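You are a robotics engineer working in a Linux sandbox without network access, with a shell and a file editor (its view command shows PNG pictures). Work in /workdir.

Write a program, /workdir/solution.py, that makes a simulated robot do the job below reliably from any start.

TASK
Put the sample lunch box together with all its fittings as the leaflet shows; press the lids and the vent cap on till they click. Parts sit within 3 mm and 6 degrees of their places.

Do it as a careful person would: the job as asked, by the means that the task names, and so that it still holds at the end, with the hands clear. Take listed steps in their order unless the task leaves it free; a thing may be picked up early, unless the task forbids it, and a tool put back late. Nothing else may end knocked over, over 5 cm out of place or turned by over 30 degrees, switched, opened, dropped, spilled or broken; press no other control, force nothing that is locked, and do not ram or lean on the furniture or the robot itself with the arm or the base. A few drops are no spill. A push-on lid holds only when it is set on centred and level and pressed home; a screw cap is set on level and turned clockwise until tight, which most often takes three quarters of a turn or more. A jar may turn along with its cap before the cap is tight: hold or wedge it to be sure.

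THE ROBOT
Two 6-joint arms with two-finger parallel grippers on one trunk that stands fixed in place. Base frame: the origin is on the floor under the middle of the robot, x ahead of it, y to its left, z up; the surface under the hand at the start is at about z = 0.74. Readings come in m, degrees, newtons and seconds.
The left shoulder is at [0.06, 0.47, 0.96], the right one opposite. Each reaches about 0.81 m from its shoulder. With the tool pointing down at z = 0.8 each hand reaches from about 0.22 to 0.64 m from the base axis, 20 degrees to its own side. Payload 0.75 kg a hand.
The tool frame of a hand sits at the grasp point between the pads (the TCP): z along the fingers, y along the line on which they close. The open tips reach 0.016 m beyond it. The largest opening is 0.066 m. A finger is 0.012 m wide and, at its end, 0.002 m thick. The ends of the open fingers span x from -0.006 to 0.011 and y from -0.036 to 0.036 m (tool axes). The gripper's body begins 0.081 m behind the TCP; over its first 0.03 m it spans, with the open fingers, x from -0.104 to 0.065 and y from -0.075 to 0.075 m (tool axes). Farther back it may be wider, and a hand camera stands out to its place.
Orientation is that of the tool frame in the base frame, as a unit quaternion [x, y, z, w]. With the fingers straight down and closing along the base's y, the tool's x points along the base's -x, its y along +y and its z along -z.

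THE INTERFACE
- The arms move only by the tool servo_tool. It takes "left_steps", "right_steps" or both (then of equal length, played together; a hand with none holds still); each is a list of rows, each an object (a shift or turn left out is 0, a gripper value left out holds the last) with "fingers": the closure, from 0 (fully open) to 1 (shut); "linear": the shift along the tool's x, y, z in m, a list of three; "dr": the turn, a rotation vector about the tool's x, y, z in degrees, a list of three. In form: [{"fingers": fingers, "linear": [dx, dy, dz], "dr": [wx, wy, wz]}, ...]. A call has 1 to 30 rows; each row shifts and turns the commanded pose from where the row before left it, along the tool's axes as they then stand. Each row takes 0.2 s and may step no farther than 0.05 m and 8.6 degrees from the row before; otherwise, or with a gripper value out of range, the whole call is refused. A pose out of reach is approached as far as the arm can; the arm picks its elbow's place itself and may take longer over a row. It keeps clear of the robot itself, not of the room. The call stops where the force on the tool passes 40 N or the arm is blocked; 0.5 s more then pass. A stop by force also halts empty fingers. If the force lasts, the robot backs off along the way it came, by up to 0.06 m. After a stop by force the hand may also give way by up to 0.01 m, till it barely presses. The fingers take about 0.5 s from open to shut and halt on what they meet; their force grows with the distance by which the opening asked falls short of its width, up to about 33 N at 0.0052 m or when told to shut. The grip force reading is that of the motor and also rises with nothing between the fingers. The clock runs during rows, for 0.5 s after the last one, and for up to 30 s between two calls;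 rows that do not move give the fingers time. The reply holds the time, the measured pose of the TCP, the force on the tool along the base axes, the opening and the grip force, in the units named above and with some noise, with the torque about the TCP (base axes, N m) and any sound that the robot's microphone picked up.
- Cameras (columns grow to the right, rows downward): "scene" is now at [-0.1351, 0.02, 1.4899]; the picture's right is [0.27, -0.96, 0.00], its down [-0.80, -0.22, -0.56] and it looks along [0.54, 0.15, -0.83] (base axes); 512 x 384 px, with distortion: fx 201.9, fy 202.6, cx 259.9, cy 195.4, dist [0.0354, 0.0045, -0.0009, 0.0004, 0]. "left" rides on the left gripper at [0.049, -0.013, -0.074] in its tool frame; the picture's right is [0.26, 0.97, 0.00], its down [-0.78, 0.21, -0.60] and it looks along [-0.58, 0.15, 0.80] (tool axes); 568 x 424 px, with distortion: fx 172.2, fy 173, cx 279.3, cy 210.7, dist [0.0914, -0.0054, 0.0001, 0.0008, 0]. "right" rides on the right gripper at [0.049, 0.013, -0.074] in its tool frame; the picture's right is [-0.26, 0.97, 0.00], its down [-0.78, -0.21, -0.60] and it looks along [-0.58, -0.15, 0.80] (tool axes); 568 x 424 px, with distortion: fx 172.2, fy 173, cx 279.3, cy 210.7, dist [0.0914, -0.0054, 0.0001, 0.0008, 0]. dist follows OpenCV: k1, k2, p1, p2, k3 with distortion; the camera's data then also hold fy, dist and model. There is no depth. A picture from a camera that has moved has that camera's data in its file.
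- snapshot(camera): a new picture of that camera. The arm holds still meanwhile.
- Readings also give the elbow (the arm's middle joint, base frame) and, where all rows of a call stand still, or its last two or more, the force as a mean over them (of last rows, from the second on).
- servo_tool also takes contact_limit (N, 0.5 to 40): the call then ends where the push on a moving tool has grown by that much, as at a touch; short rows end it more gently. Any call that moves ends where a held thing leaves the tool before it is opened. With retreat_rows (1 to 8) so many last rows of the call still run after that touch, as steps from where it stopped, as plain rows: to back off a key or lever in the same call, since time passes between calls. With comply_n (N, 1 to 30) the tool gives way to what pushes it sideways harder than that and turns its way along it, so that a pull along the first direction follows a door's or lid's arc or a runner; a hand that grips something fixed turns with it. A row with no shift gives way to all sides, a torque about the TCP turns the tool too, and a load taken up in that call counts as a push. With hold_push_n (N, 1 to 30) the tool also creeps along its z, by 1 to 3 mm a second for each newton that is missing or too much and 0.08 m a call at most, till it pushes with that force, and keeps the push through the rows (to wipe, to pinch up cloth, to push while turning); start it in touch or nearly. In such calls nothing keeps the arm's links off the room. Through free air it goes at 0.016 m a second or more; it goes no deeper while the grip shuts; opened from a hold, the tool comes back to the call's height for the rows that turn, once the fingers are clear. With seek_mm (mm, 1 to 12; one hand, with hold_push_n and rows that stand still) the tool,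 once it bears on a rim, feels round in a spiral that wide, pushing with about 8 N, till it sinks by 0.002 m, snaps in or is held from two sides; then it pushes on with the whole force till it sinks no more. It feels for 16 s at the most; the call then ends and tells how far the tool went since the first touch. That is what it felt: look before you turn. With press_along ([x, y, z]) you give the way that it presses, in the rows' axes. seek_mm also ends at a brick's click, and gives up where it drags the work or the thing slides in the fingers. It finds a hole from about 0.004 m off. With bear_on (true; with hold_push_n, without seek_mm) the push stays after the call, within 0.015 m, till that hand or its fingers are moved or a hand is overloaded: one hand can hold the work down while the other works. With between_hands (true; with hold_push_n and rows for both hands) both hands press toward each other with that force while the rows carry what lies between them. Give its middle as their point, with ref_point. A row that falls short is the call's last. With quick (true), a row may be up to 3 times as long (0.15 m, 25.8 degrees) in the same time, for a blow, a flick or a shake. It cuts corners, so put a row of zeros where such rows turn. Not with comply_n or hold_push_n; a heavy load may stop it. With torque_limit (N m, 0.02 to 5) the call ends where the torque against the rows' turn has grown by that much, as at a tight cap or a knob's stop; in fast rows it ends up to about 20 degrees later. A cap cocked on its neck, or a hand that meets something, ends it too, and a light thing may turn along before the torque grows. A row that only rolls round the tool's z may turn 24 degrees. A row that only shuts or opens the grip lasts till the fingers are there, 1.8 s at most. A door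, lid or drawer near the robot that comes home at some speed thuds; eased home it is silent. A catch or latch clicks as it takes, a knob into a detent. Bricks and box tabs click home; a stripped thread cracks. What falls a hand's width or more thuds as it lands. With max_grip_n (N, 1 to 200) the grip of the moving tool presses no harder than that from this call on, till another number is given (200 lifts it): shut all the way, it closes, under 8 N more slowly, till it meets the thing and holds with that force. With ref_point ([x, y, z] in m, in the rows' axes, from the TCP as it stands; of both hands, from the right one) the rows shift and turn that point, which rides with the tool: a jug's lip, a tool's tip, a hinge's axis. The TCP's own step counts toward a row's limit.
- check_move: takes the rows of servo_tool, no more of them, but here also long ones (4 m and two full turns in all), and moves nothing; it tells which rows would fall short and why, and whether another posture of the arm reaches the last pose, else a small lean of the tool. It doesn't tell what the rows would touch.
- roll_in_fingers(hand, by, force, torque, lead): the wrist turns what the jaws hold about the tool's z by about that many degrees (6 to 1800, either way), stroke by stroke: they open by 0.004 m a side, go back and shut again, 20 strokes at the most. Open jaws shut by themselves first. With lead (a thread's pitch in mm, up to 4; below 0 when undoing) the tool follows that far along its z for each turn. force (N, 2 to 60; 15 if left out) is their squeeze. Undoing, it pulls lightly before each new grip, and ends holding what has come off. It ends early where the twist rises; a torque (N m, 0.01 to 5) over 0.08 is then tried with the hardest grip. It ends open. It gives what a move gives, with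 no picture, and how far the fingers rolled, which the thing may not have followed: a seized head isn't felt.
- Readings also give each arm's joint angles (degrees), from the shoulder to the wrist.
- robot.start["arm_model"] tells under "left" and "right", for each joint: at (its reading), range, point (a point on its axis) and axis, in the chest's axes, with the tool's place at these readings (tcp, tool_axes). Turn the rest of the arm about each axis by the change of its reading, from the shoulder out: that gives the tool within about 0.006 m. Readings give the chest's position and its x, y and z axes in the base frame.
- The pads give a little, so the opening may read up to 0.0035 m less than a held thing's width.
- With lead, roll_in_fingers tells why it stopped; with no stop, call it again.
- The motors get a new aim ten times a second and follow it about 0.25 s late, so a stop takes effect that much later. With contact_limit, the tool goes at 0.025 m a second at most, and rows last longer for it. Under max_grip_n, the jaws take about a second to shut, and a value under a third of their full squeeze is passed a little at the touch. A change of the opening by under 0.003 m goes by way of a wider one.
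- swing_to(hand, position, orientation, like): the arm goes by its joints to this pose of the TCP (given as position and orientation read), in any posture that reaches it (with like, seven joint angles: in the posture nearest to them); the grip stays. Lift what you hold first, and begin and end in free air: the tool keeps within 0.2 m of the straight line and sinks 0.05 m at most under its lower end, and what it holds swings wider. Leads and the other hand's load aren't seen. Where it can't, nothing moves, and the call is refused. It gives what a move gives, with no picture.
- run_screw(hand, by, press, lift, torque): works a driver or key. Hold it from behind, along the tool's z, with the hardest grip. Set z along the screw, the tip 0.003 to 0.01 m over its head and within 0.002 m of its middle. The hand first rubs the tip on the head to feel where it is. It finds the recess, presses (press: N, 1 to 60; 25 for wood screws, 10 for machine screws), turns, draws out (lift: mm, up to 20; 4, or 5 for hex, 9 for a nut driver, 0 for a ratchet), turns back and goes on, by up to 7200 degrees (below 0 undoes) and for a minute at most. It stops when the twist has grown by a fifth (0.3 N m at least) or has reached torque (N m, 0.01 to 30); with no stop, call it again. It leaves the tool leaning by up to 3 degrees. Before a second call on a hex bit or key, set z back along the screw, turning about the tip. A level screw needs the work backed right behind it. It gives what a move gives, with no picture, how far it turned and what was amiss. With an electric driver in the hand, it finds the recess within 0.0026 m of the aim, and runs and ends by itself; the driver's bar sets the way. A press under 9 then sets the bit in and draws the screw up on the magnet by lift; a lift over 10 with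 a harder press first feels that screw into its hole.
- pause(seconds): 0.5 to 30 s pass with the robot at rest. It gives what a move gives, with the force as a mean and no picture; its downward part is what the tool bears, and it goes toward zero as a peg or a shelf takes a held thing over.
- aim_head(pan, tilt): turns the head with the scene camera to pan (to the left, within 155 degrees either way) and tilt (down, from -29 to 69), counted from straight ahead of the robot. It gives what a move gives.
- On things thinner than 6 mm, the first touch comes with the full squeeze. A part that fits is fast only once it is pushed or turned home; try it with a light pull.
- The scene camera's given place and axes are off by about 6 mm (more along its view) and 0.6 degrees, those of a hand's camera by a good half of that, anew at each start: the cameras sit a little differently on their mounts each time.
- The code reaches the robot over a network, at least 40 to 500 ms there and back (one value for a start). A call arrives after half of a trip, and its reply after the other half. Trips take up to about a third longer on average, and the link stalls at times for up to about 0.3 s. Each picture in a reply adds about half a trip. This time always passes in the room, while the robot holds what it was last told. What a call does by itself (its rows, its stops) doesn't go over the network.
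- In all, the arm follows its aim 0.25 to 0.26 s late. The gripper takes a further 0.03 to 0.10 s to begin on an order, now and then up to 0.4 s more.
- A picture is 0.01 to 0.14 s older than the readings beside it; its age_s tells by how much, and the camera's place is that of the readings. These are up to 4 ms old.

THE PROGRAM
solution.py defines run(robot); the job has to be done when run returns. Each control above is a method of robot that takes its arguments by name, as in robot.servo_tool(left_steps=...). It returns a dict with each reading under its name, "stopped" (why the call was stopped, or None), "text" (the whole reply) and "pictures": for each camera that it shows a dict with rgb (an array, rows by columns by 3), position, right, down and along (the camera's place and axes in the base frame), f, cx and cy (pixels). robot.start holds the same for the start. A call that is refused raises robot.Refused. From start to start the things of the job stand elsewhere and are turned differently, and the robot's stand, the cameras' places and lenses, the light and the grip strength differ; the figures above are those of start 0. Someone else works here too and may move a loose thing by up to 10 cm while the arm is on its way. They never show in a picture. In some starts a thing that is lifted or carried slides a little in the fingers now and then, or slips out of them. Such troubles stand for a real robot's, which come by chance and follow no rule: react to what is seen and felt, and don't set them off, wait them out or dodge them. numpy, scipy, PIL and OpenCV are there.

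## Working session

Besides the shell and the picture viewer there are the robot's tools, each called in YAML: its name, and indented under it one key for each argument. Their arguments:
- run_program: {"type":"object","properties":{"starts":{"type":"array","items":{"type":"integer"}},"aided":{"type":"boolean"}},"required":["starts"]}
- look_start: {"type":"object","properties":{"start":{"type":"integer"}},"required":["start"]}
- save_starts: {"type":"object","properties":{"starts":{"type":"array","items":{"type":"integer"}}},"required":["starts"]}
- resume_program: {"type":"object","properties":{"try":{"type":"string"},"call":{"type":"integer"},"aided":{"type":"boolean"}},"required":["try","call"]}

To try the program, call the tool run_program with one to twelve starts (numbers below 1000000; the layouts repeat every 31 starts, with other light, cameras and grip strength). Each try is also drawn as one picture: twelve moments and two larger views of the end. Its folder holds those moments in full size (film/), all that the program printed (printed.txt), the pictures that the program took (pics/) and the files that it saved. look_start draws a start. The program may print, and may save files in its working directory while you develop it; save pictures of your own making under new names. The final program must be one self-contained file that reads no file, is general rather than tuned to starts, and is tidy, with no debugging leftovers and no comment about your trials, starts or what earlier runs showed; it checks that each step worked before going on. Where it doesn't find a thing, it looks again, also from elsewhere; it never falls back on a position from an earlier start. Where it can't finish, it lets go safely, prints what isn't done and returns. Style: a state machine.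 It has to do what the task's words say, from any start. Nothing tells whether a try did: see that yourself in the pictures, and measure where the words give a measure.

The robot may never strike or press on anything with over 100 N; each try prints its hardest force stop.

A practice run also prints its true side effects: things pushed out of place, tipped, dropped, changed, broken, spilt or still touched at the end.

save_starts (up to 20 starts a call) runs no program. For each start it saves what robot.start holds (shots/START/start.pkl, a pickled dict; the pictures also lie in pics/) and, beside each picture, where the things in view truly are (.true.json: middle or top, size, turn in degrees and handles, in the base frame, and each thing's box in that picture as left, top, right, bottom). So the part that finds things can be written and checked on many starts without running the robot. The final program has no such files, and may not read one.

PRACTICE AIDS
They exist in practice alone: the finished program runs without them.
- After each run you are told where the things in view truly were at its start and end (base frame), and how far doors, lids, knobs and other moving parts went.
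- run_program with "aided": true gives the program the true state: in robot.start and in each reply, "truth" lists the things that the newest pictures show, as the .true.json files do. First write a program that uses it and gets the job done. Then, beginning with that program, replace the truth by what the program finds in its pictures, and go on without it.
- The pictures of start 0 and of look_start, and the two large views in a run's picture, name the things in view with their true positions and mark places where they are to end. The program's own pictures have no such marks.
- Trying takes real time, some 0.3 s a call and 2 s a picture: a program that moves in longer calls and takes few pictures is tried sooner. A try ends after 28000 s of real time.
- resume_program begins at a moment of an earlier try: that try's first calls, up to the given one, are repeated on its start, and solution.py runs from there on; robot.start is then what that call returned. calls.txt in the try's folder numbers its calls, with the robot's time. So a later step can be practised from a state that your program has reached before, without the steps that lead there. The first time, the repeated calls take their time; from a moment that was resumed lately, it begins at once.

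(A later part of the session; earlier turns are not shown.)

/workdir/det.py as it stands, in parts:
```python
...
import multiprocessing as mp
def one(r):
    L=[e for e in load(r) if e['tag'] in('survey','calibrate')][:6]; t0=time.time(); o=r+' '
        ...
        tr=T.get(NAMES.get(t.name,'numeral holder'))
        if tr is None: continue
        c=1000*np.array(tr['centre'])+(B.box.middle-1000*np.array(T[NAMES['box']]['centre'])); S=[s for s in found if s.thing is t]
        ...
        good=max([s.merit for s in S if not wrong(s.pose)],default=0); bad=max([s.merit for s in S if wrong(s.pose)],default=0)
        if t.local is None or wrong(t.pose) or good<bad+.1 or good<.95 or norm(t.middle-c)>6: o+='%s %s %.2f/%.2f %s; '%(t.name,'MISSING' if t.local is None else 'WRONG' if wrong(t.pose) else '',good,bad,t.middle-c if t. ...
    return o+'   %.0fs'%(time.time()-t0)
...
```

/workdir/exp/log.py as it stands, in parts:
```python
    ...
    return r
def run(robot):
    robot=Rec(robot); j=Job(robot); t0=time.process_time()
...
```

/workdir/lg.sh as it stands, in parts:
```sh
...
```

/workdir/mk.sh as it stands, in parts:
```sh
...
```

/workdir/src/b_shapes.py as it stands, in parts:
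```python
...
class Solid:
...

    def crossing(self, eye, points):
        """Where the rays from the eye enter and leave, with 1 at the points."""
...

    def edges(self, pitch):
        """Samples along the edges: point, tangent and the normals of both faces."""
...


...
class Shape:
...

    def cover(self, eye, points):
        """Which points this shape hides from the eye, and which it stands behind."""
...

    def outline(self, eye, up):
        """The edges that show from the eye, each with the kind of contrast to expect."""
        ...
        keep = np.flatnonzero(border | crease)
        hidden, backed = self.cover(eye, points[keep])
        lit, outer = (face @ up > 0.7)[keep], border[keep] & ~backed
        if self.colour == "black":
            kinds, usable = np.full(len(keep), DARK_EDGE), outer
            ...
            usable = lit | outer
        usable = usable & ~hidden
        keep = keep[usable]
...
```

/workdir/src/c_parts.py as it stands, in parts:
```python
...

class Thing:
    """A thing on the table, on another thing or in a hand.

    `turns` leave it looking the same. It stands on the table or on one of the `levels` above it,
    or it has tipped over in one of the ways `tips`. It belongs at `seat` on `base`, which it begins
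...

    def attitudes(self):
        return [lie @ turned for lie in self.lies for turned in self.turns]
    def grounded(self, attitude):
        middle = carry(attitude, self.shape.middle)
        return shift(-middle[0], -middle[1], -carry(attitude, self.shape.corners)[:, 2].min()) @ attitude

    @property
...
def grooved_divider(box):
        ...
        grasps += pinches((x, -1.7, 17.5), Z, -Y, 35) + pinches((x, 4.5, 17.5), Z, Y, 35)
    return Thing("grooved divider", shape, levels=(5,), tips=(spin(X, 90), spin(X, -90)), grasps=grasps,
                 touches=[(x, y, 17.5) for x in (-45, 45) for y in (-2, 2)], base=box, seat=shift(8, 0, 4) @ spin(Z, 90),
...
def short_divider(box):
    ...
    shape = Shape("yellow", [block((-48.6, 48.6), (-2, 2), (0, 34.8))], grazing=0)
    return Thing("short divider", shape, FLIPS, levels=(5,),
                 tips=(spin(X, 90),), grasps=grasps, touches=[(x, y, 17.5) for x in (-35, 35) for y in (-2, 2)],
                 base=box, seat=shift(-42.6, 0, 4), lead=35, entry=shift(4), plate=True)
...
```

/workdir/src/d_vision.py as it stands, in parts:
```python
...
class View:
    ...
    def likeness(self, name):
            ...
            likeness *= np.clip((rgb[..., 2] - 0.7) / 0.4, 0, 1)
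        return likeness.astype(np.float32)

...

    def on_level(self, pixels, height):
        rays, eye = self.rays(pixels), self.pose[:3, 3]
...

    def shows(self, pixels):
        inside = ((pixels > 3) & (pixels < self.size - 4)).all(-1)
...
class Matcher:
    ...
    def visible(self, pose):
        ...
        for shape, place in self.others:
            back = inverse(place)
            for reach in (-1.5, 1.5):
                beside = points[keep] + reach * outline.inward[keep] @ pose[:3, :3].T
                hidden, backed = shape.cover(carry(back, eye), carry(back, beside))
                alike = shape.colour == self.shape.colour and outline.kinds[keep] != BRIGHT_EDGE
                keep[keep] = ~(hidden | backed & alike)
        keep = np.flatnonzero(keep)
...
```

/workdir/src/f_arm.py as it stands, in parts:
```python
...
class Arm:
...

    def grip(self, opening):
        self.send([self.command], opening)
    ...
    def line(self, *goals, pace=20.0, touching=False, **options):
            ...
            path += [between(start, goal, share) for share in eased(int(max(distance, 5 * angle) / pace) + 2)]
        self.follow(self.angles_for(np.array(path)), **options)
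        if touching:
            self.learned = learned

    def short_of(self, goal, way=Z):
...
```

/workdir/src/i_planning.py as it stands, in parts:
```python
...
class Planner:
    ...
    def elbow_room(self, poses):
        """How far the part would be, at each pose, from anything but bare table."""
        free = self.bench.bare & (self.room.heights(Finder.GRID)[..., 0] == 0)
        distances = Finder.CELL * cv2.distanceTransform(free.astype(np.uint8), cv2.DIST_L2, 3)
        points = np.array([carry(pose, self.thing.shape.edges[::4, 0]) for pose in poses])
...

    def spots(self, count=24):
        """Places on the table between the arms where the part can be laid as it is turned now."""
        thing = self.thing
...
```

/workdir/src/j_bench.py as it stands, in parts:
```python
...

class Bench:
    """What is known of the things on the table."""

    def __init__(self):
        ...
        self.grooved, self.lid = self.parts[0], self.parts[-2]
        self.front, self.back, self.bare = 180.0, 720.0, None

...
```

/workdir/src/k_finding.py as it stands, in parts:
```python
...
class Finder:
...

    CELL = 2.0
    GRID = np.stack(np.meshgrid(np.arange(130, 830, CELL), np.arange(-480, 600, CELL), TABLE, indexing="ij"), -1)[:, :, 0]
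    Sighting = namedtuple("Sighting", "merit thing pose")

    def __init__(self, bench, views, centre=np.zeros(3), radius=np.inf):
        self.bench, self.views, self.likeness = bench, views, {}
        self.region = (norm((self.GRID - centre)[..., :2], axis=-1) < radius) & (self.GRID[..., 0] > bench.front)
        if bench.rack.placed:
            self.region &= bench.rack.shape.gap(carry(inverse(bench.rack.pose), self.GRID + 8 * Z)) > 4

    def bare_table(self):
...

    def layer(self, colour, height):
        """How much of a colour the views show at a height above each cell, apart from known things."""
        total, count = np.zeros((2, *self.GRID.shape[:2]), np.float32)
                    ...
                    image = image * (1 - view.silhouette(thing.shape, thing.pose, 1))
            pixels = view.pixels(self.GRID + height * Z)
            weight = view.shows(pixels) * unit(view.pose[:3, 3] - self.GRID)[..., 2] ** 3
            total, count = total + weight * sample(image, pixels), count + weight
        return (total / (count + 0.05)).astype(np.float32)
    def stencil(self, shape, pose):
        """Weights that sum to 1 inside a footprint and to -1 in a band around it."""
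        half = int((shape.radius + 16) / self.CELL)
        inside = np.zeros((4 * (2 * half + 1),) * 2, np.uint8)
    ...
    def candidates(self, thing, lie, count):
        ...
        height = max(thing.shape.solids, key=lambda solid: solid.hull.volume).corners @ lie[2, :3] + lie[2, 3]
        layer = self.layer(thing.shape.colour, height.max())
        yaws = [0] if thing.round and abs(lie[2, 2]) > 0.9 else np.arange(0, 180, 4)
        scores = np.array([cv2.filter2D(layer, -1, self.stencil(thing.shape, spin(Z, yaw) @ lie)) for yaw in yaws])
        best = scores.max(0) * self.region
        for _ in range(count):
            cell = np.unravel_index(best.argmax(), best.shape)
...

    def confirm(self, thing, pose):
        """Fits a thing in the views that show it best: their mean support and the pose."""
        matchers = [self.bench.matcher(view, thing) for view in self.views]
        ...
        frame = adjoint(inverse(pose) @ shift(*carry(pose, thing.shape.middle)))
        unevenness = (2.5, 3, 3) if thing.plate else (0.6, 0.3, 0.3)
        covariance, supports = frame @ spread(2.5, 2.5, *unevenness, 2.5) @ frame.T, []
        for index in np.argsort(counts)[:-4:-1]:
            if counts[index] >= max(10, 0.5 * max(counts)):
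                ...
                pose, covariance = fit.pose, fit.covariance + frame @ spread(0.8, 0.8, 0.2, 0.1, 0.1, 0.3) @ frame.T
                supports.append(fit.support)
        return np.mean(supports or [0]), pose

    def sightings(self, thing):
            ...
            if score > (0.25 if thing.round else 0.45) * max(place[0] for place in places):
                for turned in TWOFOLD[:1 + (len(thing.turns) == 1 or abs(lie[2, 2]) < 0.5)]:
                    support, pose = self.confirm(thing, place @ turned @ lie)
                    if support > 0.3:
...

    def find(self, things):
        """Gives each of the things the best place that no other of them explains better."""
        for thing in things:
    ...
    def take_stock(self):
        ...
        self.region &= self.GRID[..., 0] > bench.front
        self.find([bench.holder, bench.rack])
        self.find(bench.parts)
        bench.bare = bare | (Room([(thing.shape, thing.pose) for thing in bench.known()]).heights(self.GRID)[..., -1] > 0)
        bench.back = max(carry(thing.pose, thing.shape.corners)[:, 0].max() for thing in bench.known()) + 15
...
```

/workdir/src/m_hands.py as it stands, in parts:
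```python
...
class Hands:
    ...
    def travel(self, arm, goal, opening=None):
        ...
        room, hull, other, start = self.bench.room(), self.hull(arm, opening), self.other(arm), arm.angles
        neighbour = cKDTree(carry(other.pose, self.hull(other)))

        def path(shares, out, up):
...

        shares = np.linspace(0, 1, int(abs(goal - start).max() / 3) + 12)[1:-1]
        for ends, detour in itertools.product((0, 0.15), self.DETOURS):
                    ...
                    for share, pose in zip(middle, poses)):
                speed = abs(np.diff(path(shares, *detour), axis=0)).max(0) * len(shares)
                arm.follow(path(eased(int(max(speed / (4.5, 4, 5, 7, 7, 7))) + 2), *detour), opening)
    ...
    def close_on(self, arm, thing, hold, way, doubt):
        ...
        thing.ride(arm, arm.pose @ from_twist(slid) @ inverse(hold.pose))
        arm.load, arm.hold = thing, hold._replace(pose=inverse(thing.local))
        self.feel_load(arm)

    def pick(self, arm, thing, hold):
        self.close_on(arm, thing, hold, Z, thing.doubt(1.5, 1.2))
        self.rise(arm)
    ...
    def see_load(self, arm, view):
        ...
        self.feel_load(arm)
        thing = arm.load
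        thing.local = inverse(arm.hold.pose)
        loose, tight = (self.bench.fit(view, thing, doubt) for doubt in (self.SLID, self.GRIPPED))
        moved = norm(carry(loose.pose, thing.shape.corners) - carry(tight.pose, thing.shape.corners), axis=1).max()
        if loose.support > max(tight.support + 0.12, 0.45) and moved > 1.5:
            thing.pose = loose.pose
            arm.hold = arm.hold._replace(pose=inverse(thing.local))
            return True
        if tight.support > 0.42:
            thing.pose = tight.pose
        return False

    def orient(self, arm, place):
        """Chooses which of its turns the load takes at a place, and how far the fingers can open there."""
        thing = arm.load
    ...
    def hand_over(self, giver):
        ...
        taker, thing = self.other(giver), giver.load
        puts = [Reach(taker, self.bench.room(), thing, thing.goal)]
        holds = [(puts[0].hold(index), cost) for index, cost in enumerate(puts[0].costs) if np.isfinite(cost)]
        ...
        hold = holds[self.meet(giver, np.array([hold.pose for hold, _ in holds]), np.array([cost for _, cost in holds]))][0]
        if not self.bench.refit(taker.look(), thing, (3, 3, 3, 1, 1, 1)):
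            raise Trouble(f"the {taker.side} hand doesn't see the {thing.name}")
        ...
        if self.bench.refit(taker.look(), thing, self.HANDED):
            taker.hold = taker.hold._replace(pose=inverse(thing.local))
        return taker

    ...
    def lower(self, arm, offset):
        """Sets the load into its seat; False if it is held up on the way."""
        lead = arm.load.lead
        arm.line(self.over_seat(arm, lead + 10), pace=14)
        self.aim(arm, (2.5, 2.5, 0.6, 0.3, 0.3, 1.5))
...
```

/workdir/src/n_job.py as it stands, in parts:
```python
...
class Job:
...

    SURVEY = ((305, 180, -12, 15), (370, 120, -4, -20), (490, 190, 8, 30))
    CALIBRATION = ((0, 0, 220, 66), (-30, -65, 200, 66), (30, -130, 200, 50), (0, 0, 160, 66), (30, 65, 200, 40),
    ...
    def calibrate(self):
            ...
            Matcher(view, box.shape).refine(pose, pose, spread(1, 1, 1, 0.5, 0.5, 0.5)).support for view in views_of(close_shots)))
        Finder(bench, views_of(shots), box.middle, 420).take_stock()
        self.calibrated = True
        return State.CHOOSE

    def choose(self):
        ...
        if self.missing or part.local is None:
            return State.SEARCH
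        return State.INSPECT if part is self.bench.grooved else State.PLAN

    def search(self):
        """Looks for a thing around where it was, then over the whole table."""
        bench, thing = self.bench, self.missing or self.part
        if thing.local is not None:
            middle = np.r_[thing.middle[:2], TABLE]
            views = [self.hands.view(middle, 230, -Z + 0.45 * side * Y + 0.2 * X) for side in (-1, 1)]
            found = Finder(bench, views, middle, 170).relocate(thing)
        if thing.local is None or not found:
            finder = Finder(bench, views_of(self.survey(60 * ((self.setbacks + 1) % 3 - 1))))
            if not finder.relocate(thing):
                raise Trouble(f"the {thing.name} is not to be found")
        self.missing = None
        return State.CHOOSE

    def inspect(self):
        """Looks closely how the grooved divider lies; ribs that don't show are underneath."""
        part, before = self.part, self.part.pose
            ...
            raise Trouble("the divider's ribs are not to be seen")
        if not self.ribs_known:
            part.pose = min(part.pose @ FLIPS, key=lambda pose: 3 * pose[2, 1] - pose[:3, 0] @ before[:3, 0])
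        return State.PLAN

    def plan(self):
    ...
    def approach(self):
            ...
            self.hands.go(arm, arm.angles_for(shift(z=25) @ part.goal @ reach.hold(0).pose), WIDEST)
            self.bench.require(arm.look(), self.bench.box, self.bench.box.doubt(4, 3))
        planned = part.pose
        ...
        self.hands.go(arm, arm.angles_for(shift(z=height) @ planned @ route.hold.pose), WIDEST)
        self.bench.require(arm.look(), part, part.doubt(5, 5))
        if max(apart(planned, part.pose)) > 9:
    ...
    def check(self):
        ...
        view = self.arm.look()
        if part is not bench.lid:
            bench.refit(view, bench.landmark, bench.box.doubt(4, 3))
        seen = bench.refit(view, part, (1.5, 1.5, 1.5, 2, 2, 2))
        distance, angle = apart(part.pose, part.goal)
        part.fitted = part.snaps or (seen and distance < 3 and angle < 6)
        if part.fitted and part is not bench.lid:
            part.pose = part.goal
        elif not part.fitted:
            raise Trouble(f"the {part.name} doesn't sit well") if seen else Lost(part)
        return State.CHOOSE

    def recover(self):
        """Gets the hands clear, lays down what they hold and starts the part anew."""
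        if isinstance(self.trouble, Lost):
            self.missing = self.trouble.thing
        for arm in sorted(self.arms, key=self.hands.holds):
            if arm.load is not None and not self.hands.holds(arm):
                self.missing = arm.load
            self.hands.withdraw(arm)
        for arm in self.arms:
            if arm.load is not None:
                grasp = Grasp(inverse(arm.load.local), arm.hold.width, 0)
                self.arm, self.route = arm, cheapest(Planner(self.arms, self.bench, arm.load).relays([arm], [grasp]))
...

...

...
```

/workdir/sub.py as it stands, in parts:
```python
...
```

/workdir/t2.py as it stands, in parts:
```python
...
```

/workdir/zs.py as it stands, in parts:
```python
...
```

```bash
cd /workdir && cp -r src old/src_021 && python3 - <<'E'
from sub import *
# arm
sub('f','''        self.follow(self.angles_for(np.array(path)), **options)
        if touching:
            self.learned = learned
''','''        path = self.angles_for(np.array(path))
        if abs(np.diff([self.angles, *path], axis=0)).max() > 25 or abs(path - self.angles).max() > 80:
            raise Trouble(f"the {self.side} arm can't go straight there")
        self.follow(self.steadied(path), **options)
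        if touching:
            self.learned = learned

    def steadied(self, path):
        """Lets the wrist, which has little friction, stand in for large joints that would barely move."""
        jacobian, kept, standins = self.linkage.jacobian(path[-1]), [0, 1, 2, 5], [1, 3, 4, 5]
        for joint in (0, 2, 1):
            if joint == 1:
                kept, standins = [0, 1, 5], [3, 4, 5]
            swap = -np.eye(6)[joint]
            swap[standins] = np.linalg.solve(jacobian[np.ix_(kept, standins)], jacobian[kept, joint])
            changes = np.outer(path[:, joint] - self.angles[joint], swap)
            if norm(changes @ jacobian.T, axis=1).max() < 1:
                path = path + changes
        return path
''')
sub('f','''    def grip(self, opening):''','''    def note_hold(self):
        """Takes the way the load now sits in the fingers as the way it is held."""
        self.hold = self.hold._replace(pose=inverse(self.load.local))

    def forearm(self, angles):
        """Points around the link from the elbow to the wrist."""
        elbow, wrist = self.linkage.frames(angles)[2][2:4]
        return (np.linspace(elbow, wrist, 14)[:, None] + 35 * np.r_[np.eye(3), -np.eye(3)]).reshape(-1, 3)

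    def grip(self, opening):''')
# parts
cut('c','''    `turns` leave it looking''','''    def attitudes(self):''','''    `turns` leave it looking the same. It stands upright or has tipped over in one of the ways `tips`.
    It belongs at `seat` on `base`, which it begins to touch `lead` above that place; on its way there
    it passes the box's rim displaced by `entry`. It can be pulled along by the points `touches`.
    """

    def __init__(self, name, shape, turns=(SAME,), tips=(), grasps=(), touches=(), base=None, seat=None,
                 lead=0.0, entry=SAME, snaps=False, bulk=None, plate=False):
        self.name, self.shape, self.bulk, self.turns = name, shape, bulk or shape, np.array(turns)
        self.lies = [SAME] + [self.grounded(tip) for tip in tips]
        self.grasps, self.touches, self.plate, self.round = grasps, touches, plate, turns is ROUND
        self.base, self.seat, self.lead, self.entry, self.snaps = base, seat, lead, entry, snaps
        self.carrier = self.local = None
        self.fitted = False

''')
sub('c','''        return shift(-middle[0], -middle[1], -carry(attitude, self.shape.corners)[:, 2].min()) @ attitude
''','''        lowest = carry(attitude, self.shape.corners)[:, 2].min(initial=attitude[2, 3])
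        return shift(-middle[0], -middle[1], -lowest) @ attitude

    def levelled(self, pose, floor):
        """A nearly upright pose made quite upright, and set onto the floor if it is near it."""
        if not upright(pose):
            return pose
        middle, tilt = carry(pose, self.shape.middle), np.degrees(np.cross(pose[:3, 2], Z * pose[2, 2]))
        level = shift(*middle) @ pose_of(turn(tilt), 0) @ shift(*-middle) @ pose
        standing = shift(*middle[:2], floor) @ self.grounded(level)
        return standing if apart(standing, level)[0] < 7 else level
''')
sub('c','''class Thing:''','''def upright(pose):
    return abs(pose[2, 2]) > 0.998


def resting_doubt(pose, sideways, yaw):
    """How far a thing may be from where it is thought to rest: shifts, then turns."""
    height, tilt = (0.6, 0.35) if upright(pose) else (2.5, 3)
    return sideways, sideways, height, tilt, tilt, yaw


class Thing:''')
sub('c','shape, levels=(5,), tips','shape, tips')
sub('c','''FLIPS, levels=(5,),
                 tips=(spin(X, 90),), grasps=grasps, touches''','''FLIPS, tips=(spin(X, 90),), grasps=grasps,
                 touches''')
# bench
cut('j','''        self.front, self.back''',None,'''        self.landmark = self.box
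        self.front, self.back, self.bare = 180.0, 720.0, None

    def known(self, *but):
        return [thing for thing in self.things if thing.placed and thing not in but]

    def resting(self, *but):
        return [thing for thing in self.known(*but) if not isinstance(thing.carrier, Arm)]

    def room(self, *but):
        standing = [(thing.bulk, thing.pose) for thing in self.resting(*but)]
        return Room(standing + [(TRUNK, on_table(0, 0)), (LEAFLETS, on_table(self.back, 0))])

    def floor(self, thing, lie):
        """For each cell, how high the broad surface is on which a thing would lie; plates stand in slots."""
        heights = Room([(other.shape, other.pose) for other in self.resting(thing)]).heights(GRID)[..., 0]
        heights = cv2.morphologyEx(heights.copy(), cv2.MORPH_OPEN, np.ones((23, 23), np.uint8))
        return np.minimum(heights, SLOT_FLOOR) if thing.plate and upright(lie) else heights

    def matcher(self, view, thing):
        return Matcher(view, thing.shape, [(other.shape, other.pose) for other in self.known(thing)])

    def fit(self, view, thing, doubt):
        guess = thing.pose
        if thing.carrier is None:
            guess = thing.levelled(guess, TABLE + self.floor(thing, guess)[cells_of(thing.middle)])
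        pivot = thing.carrier.pose @ shift(*TIP) if isinstance(thing.carrier, Arm) else shift(*thing.middle)
        frame = adjoint(inverse(guess) @ pivot)
        return self.matcher(view, thing).fit(guess, frame @ spread(*doubt) @ frame.T)

    def refit(self, view, thing, doubt, wider=None):
        """Corrects a thing's pose by a picture, within the wider doubt only if that fits clearly better.

        Gives the doubt that was needed, or None if the picture doesn't show the thing there.
        """
        fit = self.fit(view, thing, doubt)
        if wider:
            loose = self.fit(view, thing, wider)
            moved = norm(carry(loose.pose, thing.shape.corners) - carry(fit.pose, thing.shape.corners), axis=1).max()
            if loose.support > max(fit.support + 0.12, 0.45) and moved > 1.5:
                fit, doubt = loose, wider
        if fit.support < 0.42 or fit.count < 12:
            return None
        thing.pose = fit.pose
        return doubt

    def require(self, view, thing, doubt):
        if not self.refit(view, thing, doubt):
            raise Lost(thing)

    def close(self):
        """From now on the box is seen by its lid."""
        lid = self.landmark = self.lid
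        lid.ride(None, lid.pose)
        lid.lies = [lid.seat]
        self.box.ride(lid, lid.pose @ inverse(lid.seat))
''')
sub('j','''

class Bench:''','''SLOT_FLOOR = 5
CELL = 2.0
GRID = np.stack(np.meshgrid(np.arange(130, 830, CELL), np.arange(-480, 600, CELL), TABLE, indexing="ij"), -1)[:, :, 0]


def cells_of(points):
    cells = np.clip((points - GRID[0, 0])[..., :2] // CELL, 0, np.array(GRID.shape[:2]) - 1).astype(int)
    return cells[..., 0], cells[..., 1]


class Bench:''')
for f in 'ik':
    for a in ('Finder.GRID','Finder.CELL') if f=='i' else ('self.GRID','self.CELL'): sub(f,a,a.split('.')[1],99)
cut('i','''        cells = np.clip((points - GRID''','''
    def spots''','''        return distances[cells_of(points)].min(1)
''')
cut('k','''    CELL = 2.0''','''    Sighting =''','')
sub('k','''    def layer(self, colour, height):
        """How much of a colour the views show at a height above each cell''','''    def layer(self, colour, heights):
        """How much of a colour the views show at some height above each cell''')
sub('k','GRID + height * Z','GRID + heights[..., None] * Z')
sub('k','''        layer = self.layer(thing.shape.colour, height.max())
''','''        floor = self.bench.floor(thing, lie)
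        layer = self.layer(thing.shape.colour, floor + height.max())
''')
sub('k','''                yield best[cell], on_table(*GRID[cell][:2], yaws[scores[(slice(None), *cell)].argmax()])
''','''                yaw = yaws[scores[(slice(None), *cell)].argmax()]
                yield best[cell], shift(z=floor[cell]) @ on_table(*GRID[cell][:2], yaw)
''')
sub('k','''        unevenness = (2.5, 3, 3) if thing.plate else (0.6, 0.3, 0.3)
        covariance, supports = frame @ spread(2.5, 2.5, *unevenness, 2.5) @ frame.T, []
''','''        covariance, supports = frame @ spread(*resting_doubt(pose, 2.5, 2.5)) @ frame.T, []
''')
# hands
sub('m','''        neighbour = cKDTree(carry(other.pose, self.hull(other)))
''','''        neighbour = cKDTree(np.r_[carry(other.pose, self.hull(other)), other.forearm(other.angles)])
''')
cut('m','''        shares = np.linspace(0, 1, int(abs(goal''','''                speed = abs''','''        def gap(angles):
            points = np.r_[carry(arm.pose_at(angles), hull[::3]), arm.forearm(angles)]
            return neighbour.query(points, distance_upper_bound=40)[0].min()

        shares = np.linspace(0, 1, int(abs(goal - start).max() / 3) + 12)[1:-1]
        margins = 22 * np.sin(np.pi * shares)
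        for ends, detour in itertools.product((0, 0.15), self.DETOURS):
            stations = list(zip(path(shares, *detour), margins))
            sunk = np.array([shift(z=-margin) @ arm.pose_at(angles) for angles, margin in stations])
            if (room.clearance(sunk[abs(shares - 0.5) < 0.5 - ends], hull).min() > 0
                    and all(gap(angles) > 8 + margin for angles, margin in stations)):
''')
sub('m','''        arm.load, arm.hold = thing, hold._replace(pose=inverse(thing.local))
''','''        arm.load, arm.hold = thing, hold
        arm.note_hold()
''')
sub('m','thing.doubt(1.5, 1.2)','resting_doubt(thing.pose, 1.5, 1.2)')
cut('m','''        thing = arm.load
        thing.local = inverse(arm.hold.pose)''','''
    def orient''','''        arm.load.local = inverse(arm.hold.pose)
        slid = self.bench.refit(view, arm.load, self.GRIPPED, self.SLID) is self.SLID
        if slid:
            arm.note_hold()
        return slid
''')
sub('m','''            taker.hold = taker.hold._replace(pose=inverse(thing.local))
''','''            taker.note_hold()
''')
cut('m','''        puts = [Reach(taker''','''        if not self.bench.refit(taker.look()''','''        put = Reach(taker, self.bench.room(), thing, thing.goal)
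        usable = np.flatnonzero(np.isfinite(put.costs))
        holds = [hold._replace(pose=turned @ hold.pose) for hold in map(put.hold, usable) for turned in thing.turns]
        costs = np.repeat(put.costs[usable], len(thing.turns))
        hold = holds[self.meet(giver, np.array([hold.pose for hold in holds]), costs)]
''')
cut('m','''        lead = arm.load.lead
''',None,'''        thing = arm.load
        arm.line(self.over_seat(arm, thing.lead + 10), pace=14)
        self.aim(arm, (2.5, 2.5, 0.6, 0.3, 0.3, 1.5))
        arm.line(self.over_seat(arm, thing.lead + 2, offset), pace=5)
        for height in [*np.arange(thing.lead - 7, 4, -14), -1.5]:
            arm.line(self.over_seat(arm, height, offset), pace=5, touching=True)
            self.feel_load(arm)
            allowed = 7 if thing.plate and height < 0 else 4.8 if thing.snaps else 3.2
            if arm.short_of(self.over_seat(arm, max(height, 0))) > allowed:
                return False
        if not thing.snaps:
            arm.line(self.over_seat(arm, arm.short_of(self.over_seat(arm, 0)), offset), touching=True)
        return True
''')
# job
sub('n','(490, 190, 8, 30))','(490, 190, 8, 30), (440, 320, -4, 0))')
sub('n','''        Finder(bench, views_of(shots), box.middle, 420).take_stock()
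''','''        Finder(bench, views_of(shots), box.middle, 420).take_stock()
        if len(bench.known()) < len(bench.things):
            Finder(bench, views_of(shots + self.survey(50)), box.middle, 420).take_stock()
''')
sub('n','self.bench.box.doubt(4, 3)','resting_doubt(SAME, 4, 3)')
sub('n','part.doubt(5, 5)','resting_doubt(planned, 5, 5)')
sub('n','''            if not self.ribs_known:
                raise Trouble("the divider's ribs are not to be seen")
        self.arm =''','''            if not self.ribs_known:
                raise Trouble("the divider's ribs are not to be seen")
            self.arm.note_hold()
        self.arm =''')
sub('n','''            return State.SEARCH
        return State.INSPECT''','''            return State.SEARCH
        if isinstance(part.carrier, Arm):
            return State.BRING
        return State.INSPECT''')
cut('n','''    def search(self):''','''    def inspect''','''    def search(self):
        """Looks for a thing around where it was, then over the whole table."""
        thing = self.missing or self.part
        if not any(finder.relocate(thing) for finder in self.finders(thing)):
            raise Trouble(f"the {thing.name} is not to be found")
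        self.missing = None
        return State.CHOOSE

    def finders(self, thing):
        if thing.placed:
            middle = np.r_[thing.middle[:2], TABLE]
            views = [self.hands.view(middle, 230, -Z + 0.45 * side * Y + 0.2 * X) for side in (-1, 1)]
            yield Finder(self.bench, views, middle, 170)
        yield Finder(self.bench, views_of(self.survey(60 * (int(self.setbacks + 1) % 3 - 1))))

''')
cut('n','''        if part is not bench.lid:
            bench.refit(view, bench.landmark''','''def run(robot)''','''        if part is not bench.lid:
            bench.refit(view, bench.landmark, resting_doubt(SAME, 4, 3))
        if not bench.refit(view, part, resting_doubt(SAME, 1.5, 1.5), (3, 3, 3, 4, 4, 3)) and not part.snaps:
            raise Lost(part)
        distance, angle = apart(part.pose, part.goal)
        if not part.snaps and (distance > 2 + 0.25 * self.setbacks + part.plate or angle > 5):
            part.ride(None, part.pose)
            raise Trouble(f"the {part.name} doesn't sit well")
        part.fitted = True
        if part is bench.lid:
            bench.close()
        else:
            part.pose = between(part.goal, part.pose, 0.5)
        return State.CHOOSE

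    def recover(self):
        """Gets the hands clear and starts the part anew; a load is kept only while the box is looked for."""
        if isinstance(self.trouble, Lost):
            self.missing = self.trouble.thing
        for arm in sorted(self.arms, key=self.hands.holds):
            arm.anchored &= not isinstance(self.trouble, Halted)
            if arm.load is not None and not self.hands.holds(arm):
                self.missing = arm.load
            self.hands.withdraw(arm)
        if self.setbacks >= self.PATIENCE:
            return State.FINISH
        for arm in self.arms:
            if arm.load is not None and self.missing is not self.bench.landmark:
                self.arm, self.route = arm, self.way_out(arm)
                return State.LAY_DOWN
        return State.CHOOSE if self.calibrated else State.CALIBRATE

    def way_out(self, arm):
        """The route to a free spot for an arm's load."""
        grasp = Grasp(inverse(arm.load.local), arm.hold.width, 0)
        route = cheapest(Planner(self.arms, self.bench, arm.load).relays([arm], [grasp]))
        if np.isinf(route.cost):
            raise Trouble(f"there is no room to lay the {arm.load.name} down")
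        return route

    def finish(self):
        """Lays down what is still held, clears the hands and tells what is left undone."""
        for arm in sorted(self.arms, key=self.hands.holds):
            try:
                self.hands.withdraw(arm)
                if arm.load is not None:
                    self.hands.lay_down(arm, self.way_out(arm).spot)
                self.hands.park(arm)
            except (Trouble, self.robot.Refused) as trouble:
                print(f"The {arm.side} arm is not parked: {trouble}.")
        undone = [part.name for part in self.bench.parts if not part.fitted]
        print(f"Not fitted: {', '.join(undone)}, as {self.trouble}." if undone else "The lunch box is put together.")
        return State.END


''')
E
sed -i 's/\[:6\]/[:NS(r)]/' det.py t2.py zs.py; sed -i "s/^def one(r):/def one(r):/" det.py
cat >> core.py <<'E'
def NS(r): return 6 if r<'022' else 8
E
./mk.sh exp/common.py exp/log.py && OMP_NUM_THREADS=1 python3 det.py 021 019 018 017
```

```text
021_start0 front 257 back 702 short divider WRONG 0.90/0.90 [-16.1  18.4 -11. ];    38s
021_start1 front 261 back 704    32s
021_start10 front 209 back 653 orange pot  1.10/1.22 ;    31s
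021_start6 front 207 back 651 grooved divider  1.24/1.04 [ 1.3  5.5 -2.7];    31smultiprocessing.pool.RemoteTraceback: 
"""
Traceback (most recent call last):
  File "/workdir/det.py", line 9, in one
    F.find([B.box]); F=Finder(B,F.views,B.box.middle,420); found=[]; old=F.find; F.find=lambda t:found.extend(old(t)); F.take_stock(); o+='front %d back %d '%(B.front,B.back)
                                        ^^^^^^^^^^^^
  File "/workdir/src/c_parts.py", line 129, in middle
    return carry(self.pose, self.shape.middle)
  File "/workdir/src/a_geometry.py", line 62, in carry
    return np.asarray(points, float) @ pose[:3, :3].T + pose[:3, 3]
                                       ~~~~^^^^^^^^
TypeError: 'NoneType' object is not subscriptable
"""

The above exception was the direct cause of the following exception:

Traceback (most recent call last):
  File "/workdir/det.py", line 20, in <module>
    for o in p.imap(one,[f.split('/')[1] for a in sys.argv[1:] for f in sorted(glob.glob(f'runs/{a}*/log.pkl'))]): print(o)
             ~~~~~~^^^^^^^^^^^^^^^^^^^^^^^^^^^^^^^^^^^^^^^^^^^^^^^^^^^^^^^^^^^^^^^^^^^^^^^^^^^^^^^^^^^^^^^^^^^^^^
TypeError: 'NoneType' object is not subscriptable
```

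```bash
cd /workdir && python3 - <<'E'
from sub import *
cut('b','''    def cover(self''','''    def outline''','''    def depth(self, eye, points, pose=np.eye(4)):
        """Where the rays from the eye meet this shape, with 1 at the points and infinity for a miss."""
        eye, points = carry(inverse(pose), eye), carry(inverse(pose), points)
        return np.min([solid.depth(eye, points) for solid in self.solids], axis=0)

''')
cut('b','''    def crossing(''','''    def edges(self''','''    def depth(self, eye, points):
        slope = (points - eye) @ self.normals.T
        slope[abs(slope) < 1e-9] = 1e-9
        at = -(self.normals @ eye + self.offsets + 0.1) / slope
        enter, leave = np.where(slope < 0, at, 0).max(1), np.where(slope > 0, at, np.inf).min(1)
        return np.where(enter < leave, enter, np.inf)

''')
sub('b','''        hidden, backed = self.cover(eye, points[keep])
        lit, outer = (face @ up > 0.7)[keep], border[keep] & ~backed
''','''        depth = self.depth(eye, points[keep])
        lit, outer = (face @ up > 0.7)[keep], border[keep] & np.isinf(depth)
''')
sub('b','usable & ~hidden','usable & (depth >= 1)')
sub('d','''            back = inverse(place)
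''','')
sub('d','''hidden, backed = shape.cover(carry(back, eye), carry(back, beside))''','''depth = shape.depth(eye, beside, place)''')
sub('d','''~(hidden | backed & alike)''','''np.where(alike, np.isinf(depth), depth >= 1)''')
cut('d','''    def on_level''','''    def shows''','')
cut('k','''    def layer(''','''            pixels = view.pixels(GRID + heights''','''    def patches(self, view, colour):
        """Where a view shows a colour, apart from known things."""
        if (view, colour) not in self.likeness:
            self.likeness[view, colour] = view.likeness(colour)
        image = self.likeness[view, colour]
        for thing in self.bench.known():
            if thing.shape.colour == colour:
                image = image * (1 - view.silhouette(thing.shape, thing.pose, 1))
        return image

    def layer(self, colour, heights):
        """How much of a colour the views show at some height above each cell."""
        total, count = np.zeros((2, *GRID.shape[:2]), np.float32)
        for view in self.views:
''')
sub('k','weight * sample(image, pixels)','weight * sample(self.patches(view, colour), pixels)')
sub('k','''    def confirm(self''','''    def overlap(self, matcher, pose):
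        """How well a shape's silhouette and the patch of its colour agree, from 0 to 1."""
        view, eye = matcher.view, matcher.view.pose[:3, 3]
        pixels = np.argwhere(view.silhouette(matcher.shape, pose, 6) > view.masked)
        pixels = pixels[::len(pixels) // 1000 + 1]
        points = eye + view.rays(pixels[:, ::-1])
        depth = matcher.shape.depth(eye, points, pose)
        expected = np.isfinite(depth)
        for shape, place in matcher.others:
            expected &= depth < shape.depth(eye, points, place)
        seen = self.patches(view, matcher.shape.colour)[tuple(pixels.T)]
        return np.minimum(seen, expected).sum() / (np.maximum(seen, expected).sum() + 1)

    def confirm(self''')
sub('k','their mean support and the pose','how well it suits them, up to 2, and its pose')
sub('k','supports.append(fit.support)','merits.append(fit.count and fit.support + self.overlap(matchers[index], pose))')
sub('k','covariance, supports =','covariance, merits =')
sub('k','np.mean(supports or','np.mean(merits or')
cut('k','''                    support, pose = self.confirm''','''
    def find(''','''                    merit, pose = self.confirm(thing, place @ turned @ lie)
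                    yield self.Sighting(merit - 0.15 * (lie[2, 2] < 1 and not thing.plate), thing, pose)
''')
E
sed -i "s/^    F.find(\[B.box\]); F=Finder/    F.find([B.box])\n    if not B.box.placed: return r+' NOBOX'\n    F=Finder/; s/if tr is None: continue/if tr is None: o+='%s %.2f; '%(t.name,max([s.merit for s in found if s.thing is t],default=0)); continue/; s/good<bad+.1 or good<.95/good<bad+.2 or good<1.1/" det.py
./mk.sh exp/common.py exp/log.py && OMP_NUM_THREADS=1 python3 det.py 021 019 018 017 016
```

```text
021_start0 front 257 back 702 numeral rack 0.87; short divider WRONG 0.80/0.94 [-8.3 -2.4 -1.6];    35s
021_start1 front 261 back 704 numeral rack 1.56; short divider  0.77/0.56 ;    31s
021_start10 front 209 back 653 numeral rack 1.64; short divider  1.08/0.83 ; orange pot  1.06/1.26 ;    34s
021_start6 front 207 back 651 numeral rack 1.70; grooved divider  1.32/1.25 [ 1.3  5.5 -2.7]; short divider  1.04/0.72 ;    36s
019_start0 front 213 back 723 divider holder WRONG 0.00/0.91 [  54.2 -589.4    0.2]; numeral rack 0.70; grooved divider WRONG 0.00/1.07 [155.3  87.1 -10.7]; short divider MISSING 0.00/0.65 ; orange pot MISSING 0.00/0.88 ; purple pot WRONG 0.00/0.94 [-238.3   -0.7    0.4]; orange pot lid WRONG 0.00/1.15 [-87.2 -40.2  -0.6]; purple pot lid WRONG 0.00/1.04 [-18.5 -37.2  -0.7]; cutlery rest WRONG 0.00/1.19 [-42.8 -25.5   0.5]; spoon WRONG 0.00/0.94 [-101.9  -61.5    0.2]; fork MISSING 0.00/0.54 ; box lid MISSING 0.00/0.58 ; vent cap WRONG 0.00/0.86 [-111.  -236.    -0.2];    36s
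019_start1 front 205 back 706 numeral rack 0.96; short divider  0.78/0.77 ; orange pot WRONG 1.00/1.13 [-20.7 -66.3  -0.2]; purple pot MISSING 0.00/0.73 ; purple pot lid WRONG 0.60/0.77 [-54.7   2.4  -1.3]; spoon MISSING 0.56/0.62 ; fork MISSING 0.00/0.49 ; box lid  1.03/0.40 ; vent cap WRONG 0.00/0.89 [-109.8 -194.    16.3];    33s
019_start10 front 209 back 654 numeral rack 0.99; short divider  1.08/0.83 ; orange pot  1.08/1.23 ;    29s
019_start23 front 209 back 660 numeral rack 1.67; grooved divider WRONG 0.00/1.29 [130.1 -35.8 -17.6]; short divider WRONG 0.79/0.89 [-12.   17.9  -5.6]; orange pot  1.46/1.36 ;    29s
018_start15 front 209 back 667 numeral rack 1.71;    28s
018_start26 front 211 back 672 numeral rack 1.74; grooved divider WRONG 1.08/1.18 [110.1   4.8 -13.1]; short divider  1.08/0.70 ;    30s
018_start8 front 207 back 671 numeral rack 1.69;    26s
```

```bash
cd /workdir && cat > t5.py <<'E'
# t5.py run name ... : the confirm fits of the best sightings
from core import *
ims=[]
for r,n in zip(sys.argv[1::2],sys.argv[2::2]):
    L=load(r)[:NS(r)]; B=Bench(); F=Finder(B,[vw(e) for e in L]); F.find([B.box]); F.find([B.holder,B.rack]); t={t.name:t for t in B.things}[n]; c=1000*np.array(L[-1]['truth'][NAMES[n]]['centre'])
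    rec=[]; old=F.overlap
    def ov(m,p): o=old(m,p); rec.append((m,p,o)); return o
    F.overlap=ov; R=[]
    for s in F.sightings(t): R.append((s,rec[:])); rec.clear()
    for s,rr in sorted(R,key=lambda x:-x[0].merit)[:2]:
        print(r,n,'%.2f'%s.merit,carry(s.pose,t.shape.middle)-c,s.pose[2,:3],[round(float(x[2]),2) for x in rr])
        ims+=[zoom(m.view,carry(p,t.shape.middle),2.6*t.shape.radius,(250,190),[(t.shape,p,m.others)]) for m,p,o in rr]+[np.zeros((190,250,3),np.uint8)]*(3-len(rr))
tile(ims,6)
E
python3 t5.py 021_start0 "short divider" 021_start1 "short divider" 019_start23 "grooved divider" 021_start10 "orange pot"
```

```text
021_start0 short divider 0.94 [-9.2 -1.  -1.5] [-0.  1. -0.] [0.37, 0.41]
021_start0 short divider 0.90 [-6.6  0.3 -2.6] [ 0.  1. -0.] [0.4, 0.44]
021_start1 short divider 0.76 [-2.2 -0.4  0.5] [-0. -0.  1.] [0.32, 0.25]
021_start1 short divider 0.56 [ -1.1 -31.8   0.4] [-0. -0.  1.] [0.27, 0.24, 0.31]
019_start23 grooved divider 1.29 [130.1 -35.7 -17.1] [ 0.  -1.  -0.2] [0.66, 0.64, 0.47]
019_start23 grooved divider 1.26 [129.8 -35.5 -15.9] [ 0.  -1.   0.2] [0.67, 0.63, 0.48]
021_start10 orange pot 1.25 [-7.9 77.8  0.7] [-0.  0.  1.] [0.83, 0.8]
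021_start10 orange pot 1.06 [-0.8 -1.3  0.7] [ 0. -0.  1.] [0.51, 0.41]
```

View /workdir/v/a.png

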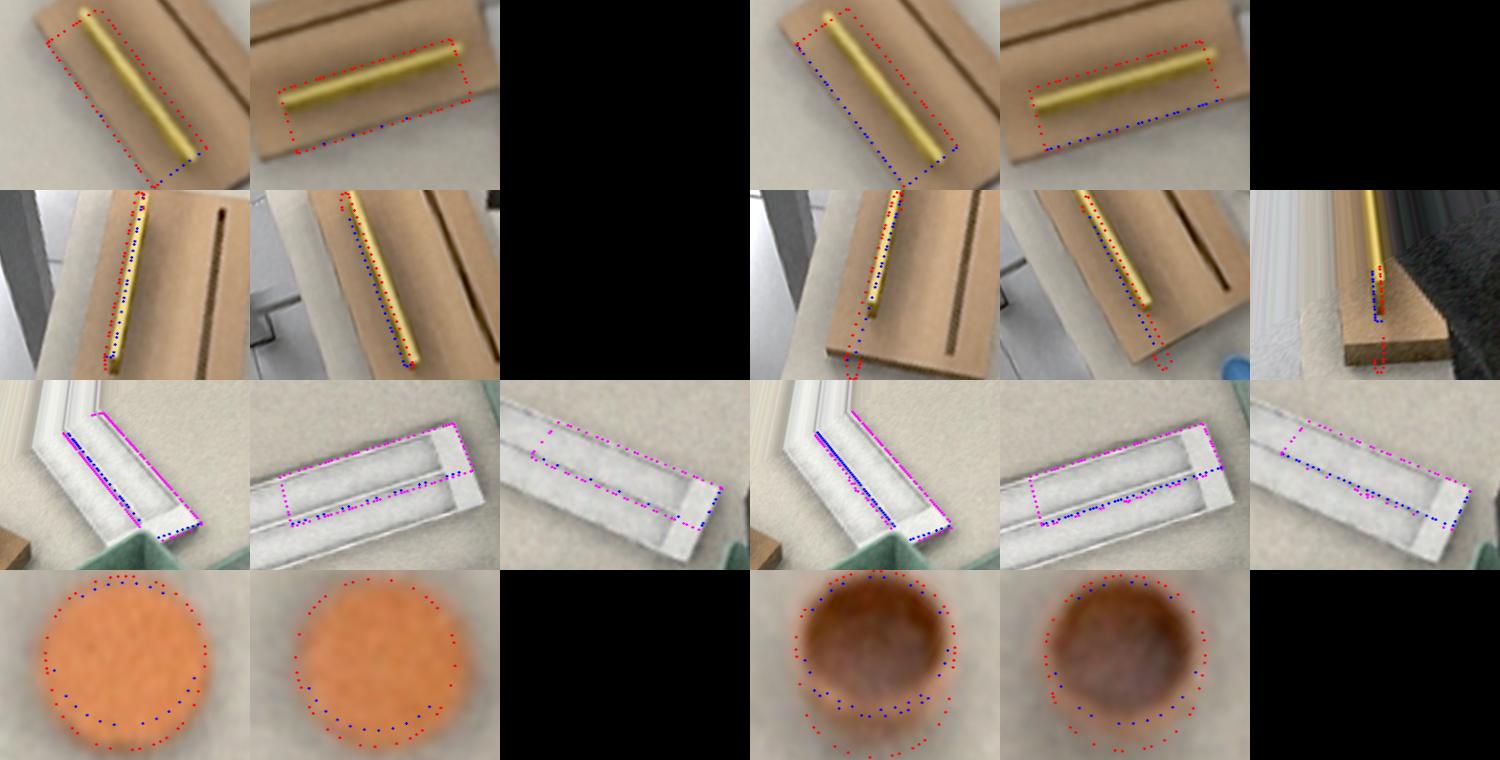

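```bash
cd /workdir && python3 - <<'E'
from sub import *
sub('d','''        return likeness.astype(np.float32)''','''        if name == "yellow":
            likeness *= 1 - self.likeness("wood")
        return likeness.astype(np.float32)''')
sub('k','''        self.find([bench.holder, bench.rack])
        self.find(bench.parts)
''','''        for things in ([bench.holder, bench.rack], bench.parts[1:], [bench.grooved]):
            self.find(things)
''')
sub('k','''        if bench.rack.placed:
            self.region &= bench.rack.shape.gap(carry(inverse(bench.rack.pose), GRID + 8 * Z)) > 4
''','')
sub('k','''        best = scores.max(0) * self.region
''','''        best, rack = scores.max(0) * self.region, self.bench.rack
        if rack.placed:
            best *= rack.shape.gap(carry(inverse(rack.pose), GRID + 8 * Z)) > 4
''')
sub('k','self.Sighting(merit - 0.15 * (lie[2, 2] < 1 and not thing.plate), thing, pose)','self.Sighting(merit + score / 2 - 0.15 * oddness, thing, pose)')
sub('k','''                for turned in TWOFOLD[:1''','''                oddness = sum([lie[2, 2] < 1 and not thing.plate, place[2, 3] > TABLE + 10])
                for turned in TWOFOLD[:1''')
sub('k','fit.support + self.overlap(matchers[index], pose))','fit.support + self.overlap(matchers[index], pose) / 2)')
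sub('k','how well it suits them, up to 2, and','how well it suits them, and')
E
./mk.sh exp/common.py exp/log.py && OMP_NUM_THREADS=1 python3 det.py 021 019_start23 018 015 014 013
```

```text
021_start0 front 257 back 702 numeral rack 0.76; short divider  0.99/0.71 ;    33s
021_start1 front 261 back 704 numeral rack 1.49; short divider  0.89/0.64 ;    29s
021_start10 front 209 back 653 numeral rack 1.47; orange pot  1.08/1.24 ;    29s
021_start6 front 207 back 651 numeral rack 1.60; grooved divider  1.28/0.87 [ 1.3  5.5 -2.7];    35s
019_start23 front 209 back 798 numeral rack 1.52; grooved divider WRONG 0.00/0.99 [ 335.4 -424.9  -14.2]; orange pot  1.39/1.32 ;    33s
018_start15 front 209 back 667 numeral rack 1.65;    33s
018_start26 front 211 back 672 numeral rack 1.65;    28s
018_start8 front 207 back 671 numeral rack 1.61; orange pot  1.04/0.87 ;    26s
013_start23 front 207 back 796 numeral rack 1.61; grooved divider WRONG 0.00/1.08 [ 335.7 -428.3  -15.6];    32s
013_start26 front 209 back 672 numeral rack 1.65;    28s
013_start3 front 211 back 652 numeral rack 1.65; orange pot  1.19/1.19 ;    33s
013_start6 front 209 back 651 numeral rack 1.64;    31s
```

```bash
cd /workdir && sed -i 's/F.find(\[B.holder,B.rack\]); t=/F.find([B.holder,B.rack,B.parts[6]]); t=/' t2.py t5.py; python3 t2.py 019_start23 "grooved divider"; ./lg.sh 019_start23 | head -12 | cut -c1-150; python3 zs.py 019_start23 "grooved divider"
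```

```text
019_start23 grooved divider 0 0.34 0.60 [  57.2 -696.5   -4.6]
019_start23 grooved divider 0 0.32 0.49 [  -2.7 -696.    -4.6]
019_start23 grooved divider 0 0.30 0.39 [-212.1   -5.4   -4.4]
019_start23 grooved divider 1 0.40 0.49 [-195.6   -0.4  -18.2]
019_start23 grooved divider 1 0.37 0.60 [  60.7 -699.2  -17.2]
019_start23 grooved divider 1 0.35 0.59 [ 295.9 -150.6  -17.3]
019_start23 grooved divider 2 0.40 0.56 [-194.6   -0.5  -17.8]
019_start23 grooved divider 2 0.40 0.66 [  58.2 -690.9  -17.8]
019_start23 grooved divider 2 0.36 0.70 [ 292.6 -149.7  -18. ]
0 CALIBRATE
130 cal left [-0.8 0.3 -0.4 2. -0.2 -1.4] [0.6 -0.5 0.2]
130 cal right [-0.8 0.2 -0.6 1.7 1.1 -2.7] [0.1 0.3 0.3]
130 off box [0.5 -0.1 0.6] -0.17
130 off grooved divider [130.1 -35.7 -17.1] 152.18
130 CHOOSE
130 INSPECT
185 find#19 grooved divider []
185 RECOVER !! the grooved divider is not where it was
190 line dz 32 miss [-0.9 0.5 -3.1] w 65.9
190 CHOOSE
190 SEARCH grooved divider
[13 14 15] [120 121 120] [63 55 47] [42 39 38] [63 60 60] [68 55 47]
```

View /workdir/v/a.png

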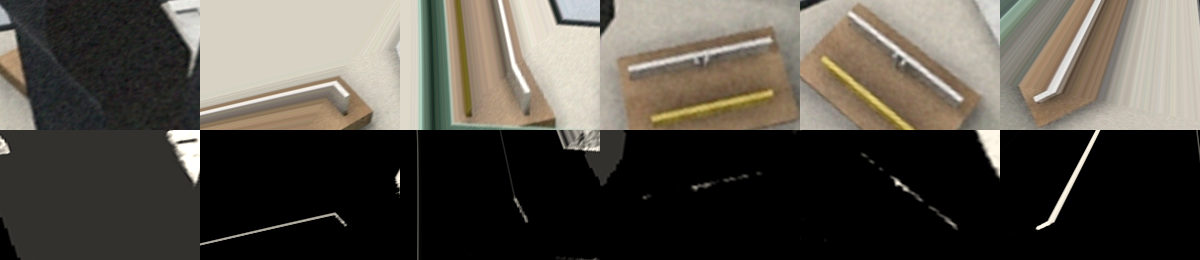

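```bash
cd /workdir && python3 - <<'E'
from sub import *
cut('k','''        image = self.likeness[view, colour]
''','''        for thing in self.bench.known():
            if thing.shape.colour == colour''','''        image, holder = self.likeness[view, colour], self.bench.holder
        if colour == "white" and holder.placed:
            before_wood = cv2.erode(view.silhouette(holder.shape, holder.pose), np.ones((5, 5), np.uint8))
            image = np.maximum(image, before_wood * np.clip((view.rgb[..., 2] - 0.7) / 0.25, 0, 1))
''')
E
python3 - <<'E'
from core import *
for r in ['021_start0','021_start1','021_start10','021_start6','019_start23','018_start15','018_start26','018_start8','013_start3']:
    L=load(r)[:6]; B=Bench(); c=1000*np.array(L[-1]['truth']['sample lunch box']['centre']); F=Finder(B,[vw(e) for e in L],c,420); bare=F.bare_table()
    w=(bare&F.region).sum(1); 
    print(r,c[:2],1000*L[-1]['truth']['lunch box leaflet']['centre'][0],[int(GRID[len(w)-1-np.argmax(w[::-1]>k*w.max()),0,0]) for k in (.2,.3,.4)])
E
```

```text
Traceback (most recent call last):
  File "<stdin>", line 5, in <module>
KeyError: 'lunch box leaflet'
```

```bash
cd /workdir && python3 - <<'E'
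from core import *
ims=[]
for r in ['021_start0','021_start1','021_start10','021_start6','019_start23','018_start15','018_start26','018_start8']:
    L=load(r)[:6]; B=Bench(); c=1000*np.array(L[-1]['truth']['sample lunch box']['centre']); F=Finder(B,[vw(e) for e in L],c,420); bare=F.bare_table()
    w=(bare&F.region).sum(1); ims.append(cv2.resize((bare*(120+135*F.region)).astype(np.uint8),None,fx=.6,fy=.6,interpolation=cv2.INTER_AREA))
    print(r,c[:2],[int(GRID[len(w)-1-np.argmax(w[::-1]>k*w.max()),0,0]-c[0]) for k in (.2,.3,.4)])
tile(ims,4)
B=Bench();o=[]
for s in range(31):
    T=shot_truth(s); b=1000*np.array(T['sample lunch box']['centre'])
    P=np.concatenate([carry(on_table(*1000*np.array(T[NAMES[t.name]]['centre'][:2]),T[NAMES[t.name]]['yaw']),t.shape.corners) for t in B.parts if NAMES[t.name] in T])-b
    o.append(np.r_[P.min(0)[:2],P.max(0)[:2]])
print(np.min(o,0),np.max(o,0))
E
```

```text
021_start0 [480.  10.] [348, 348, 348]
021_start1 [480. 110.] [348, 348, 348]
021_start10 [430.  10.] [398, 398, 396]
021_start6 [418.  33.] [410, 406, 396]
019_start23 [417.  14.] [411, 405, 395]
018_start15 [410.  -6.] [414, 406, 396]
018_start26 [415.  10.] [413, 405, 395]
018_start8 [419.  -8.] [409, 405, 395]
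[-212.4 -329.5  206.7  255.8] [-150.7 -219.8  244.2  381.7]
```

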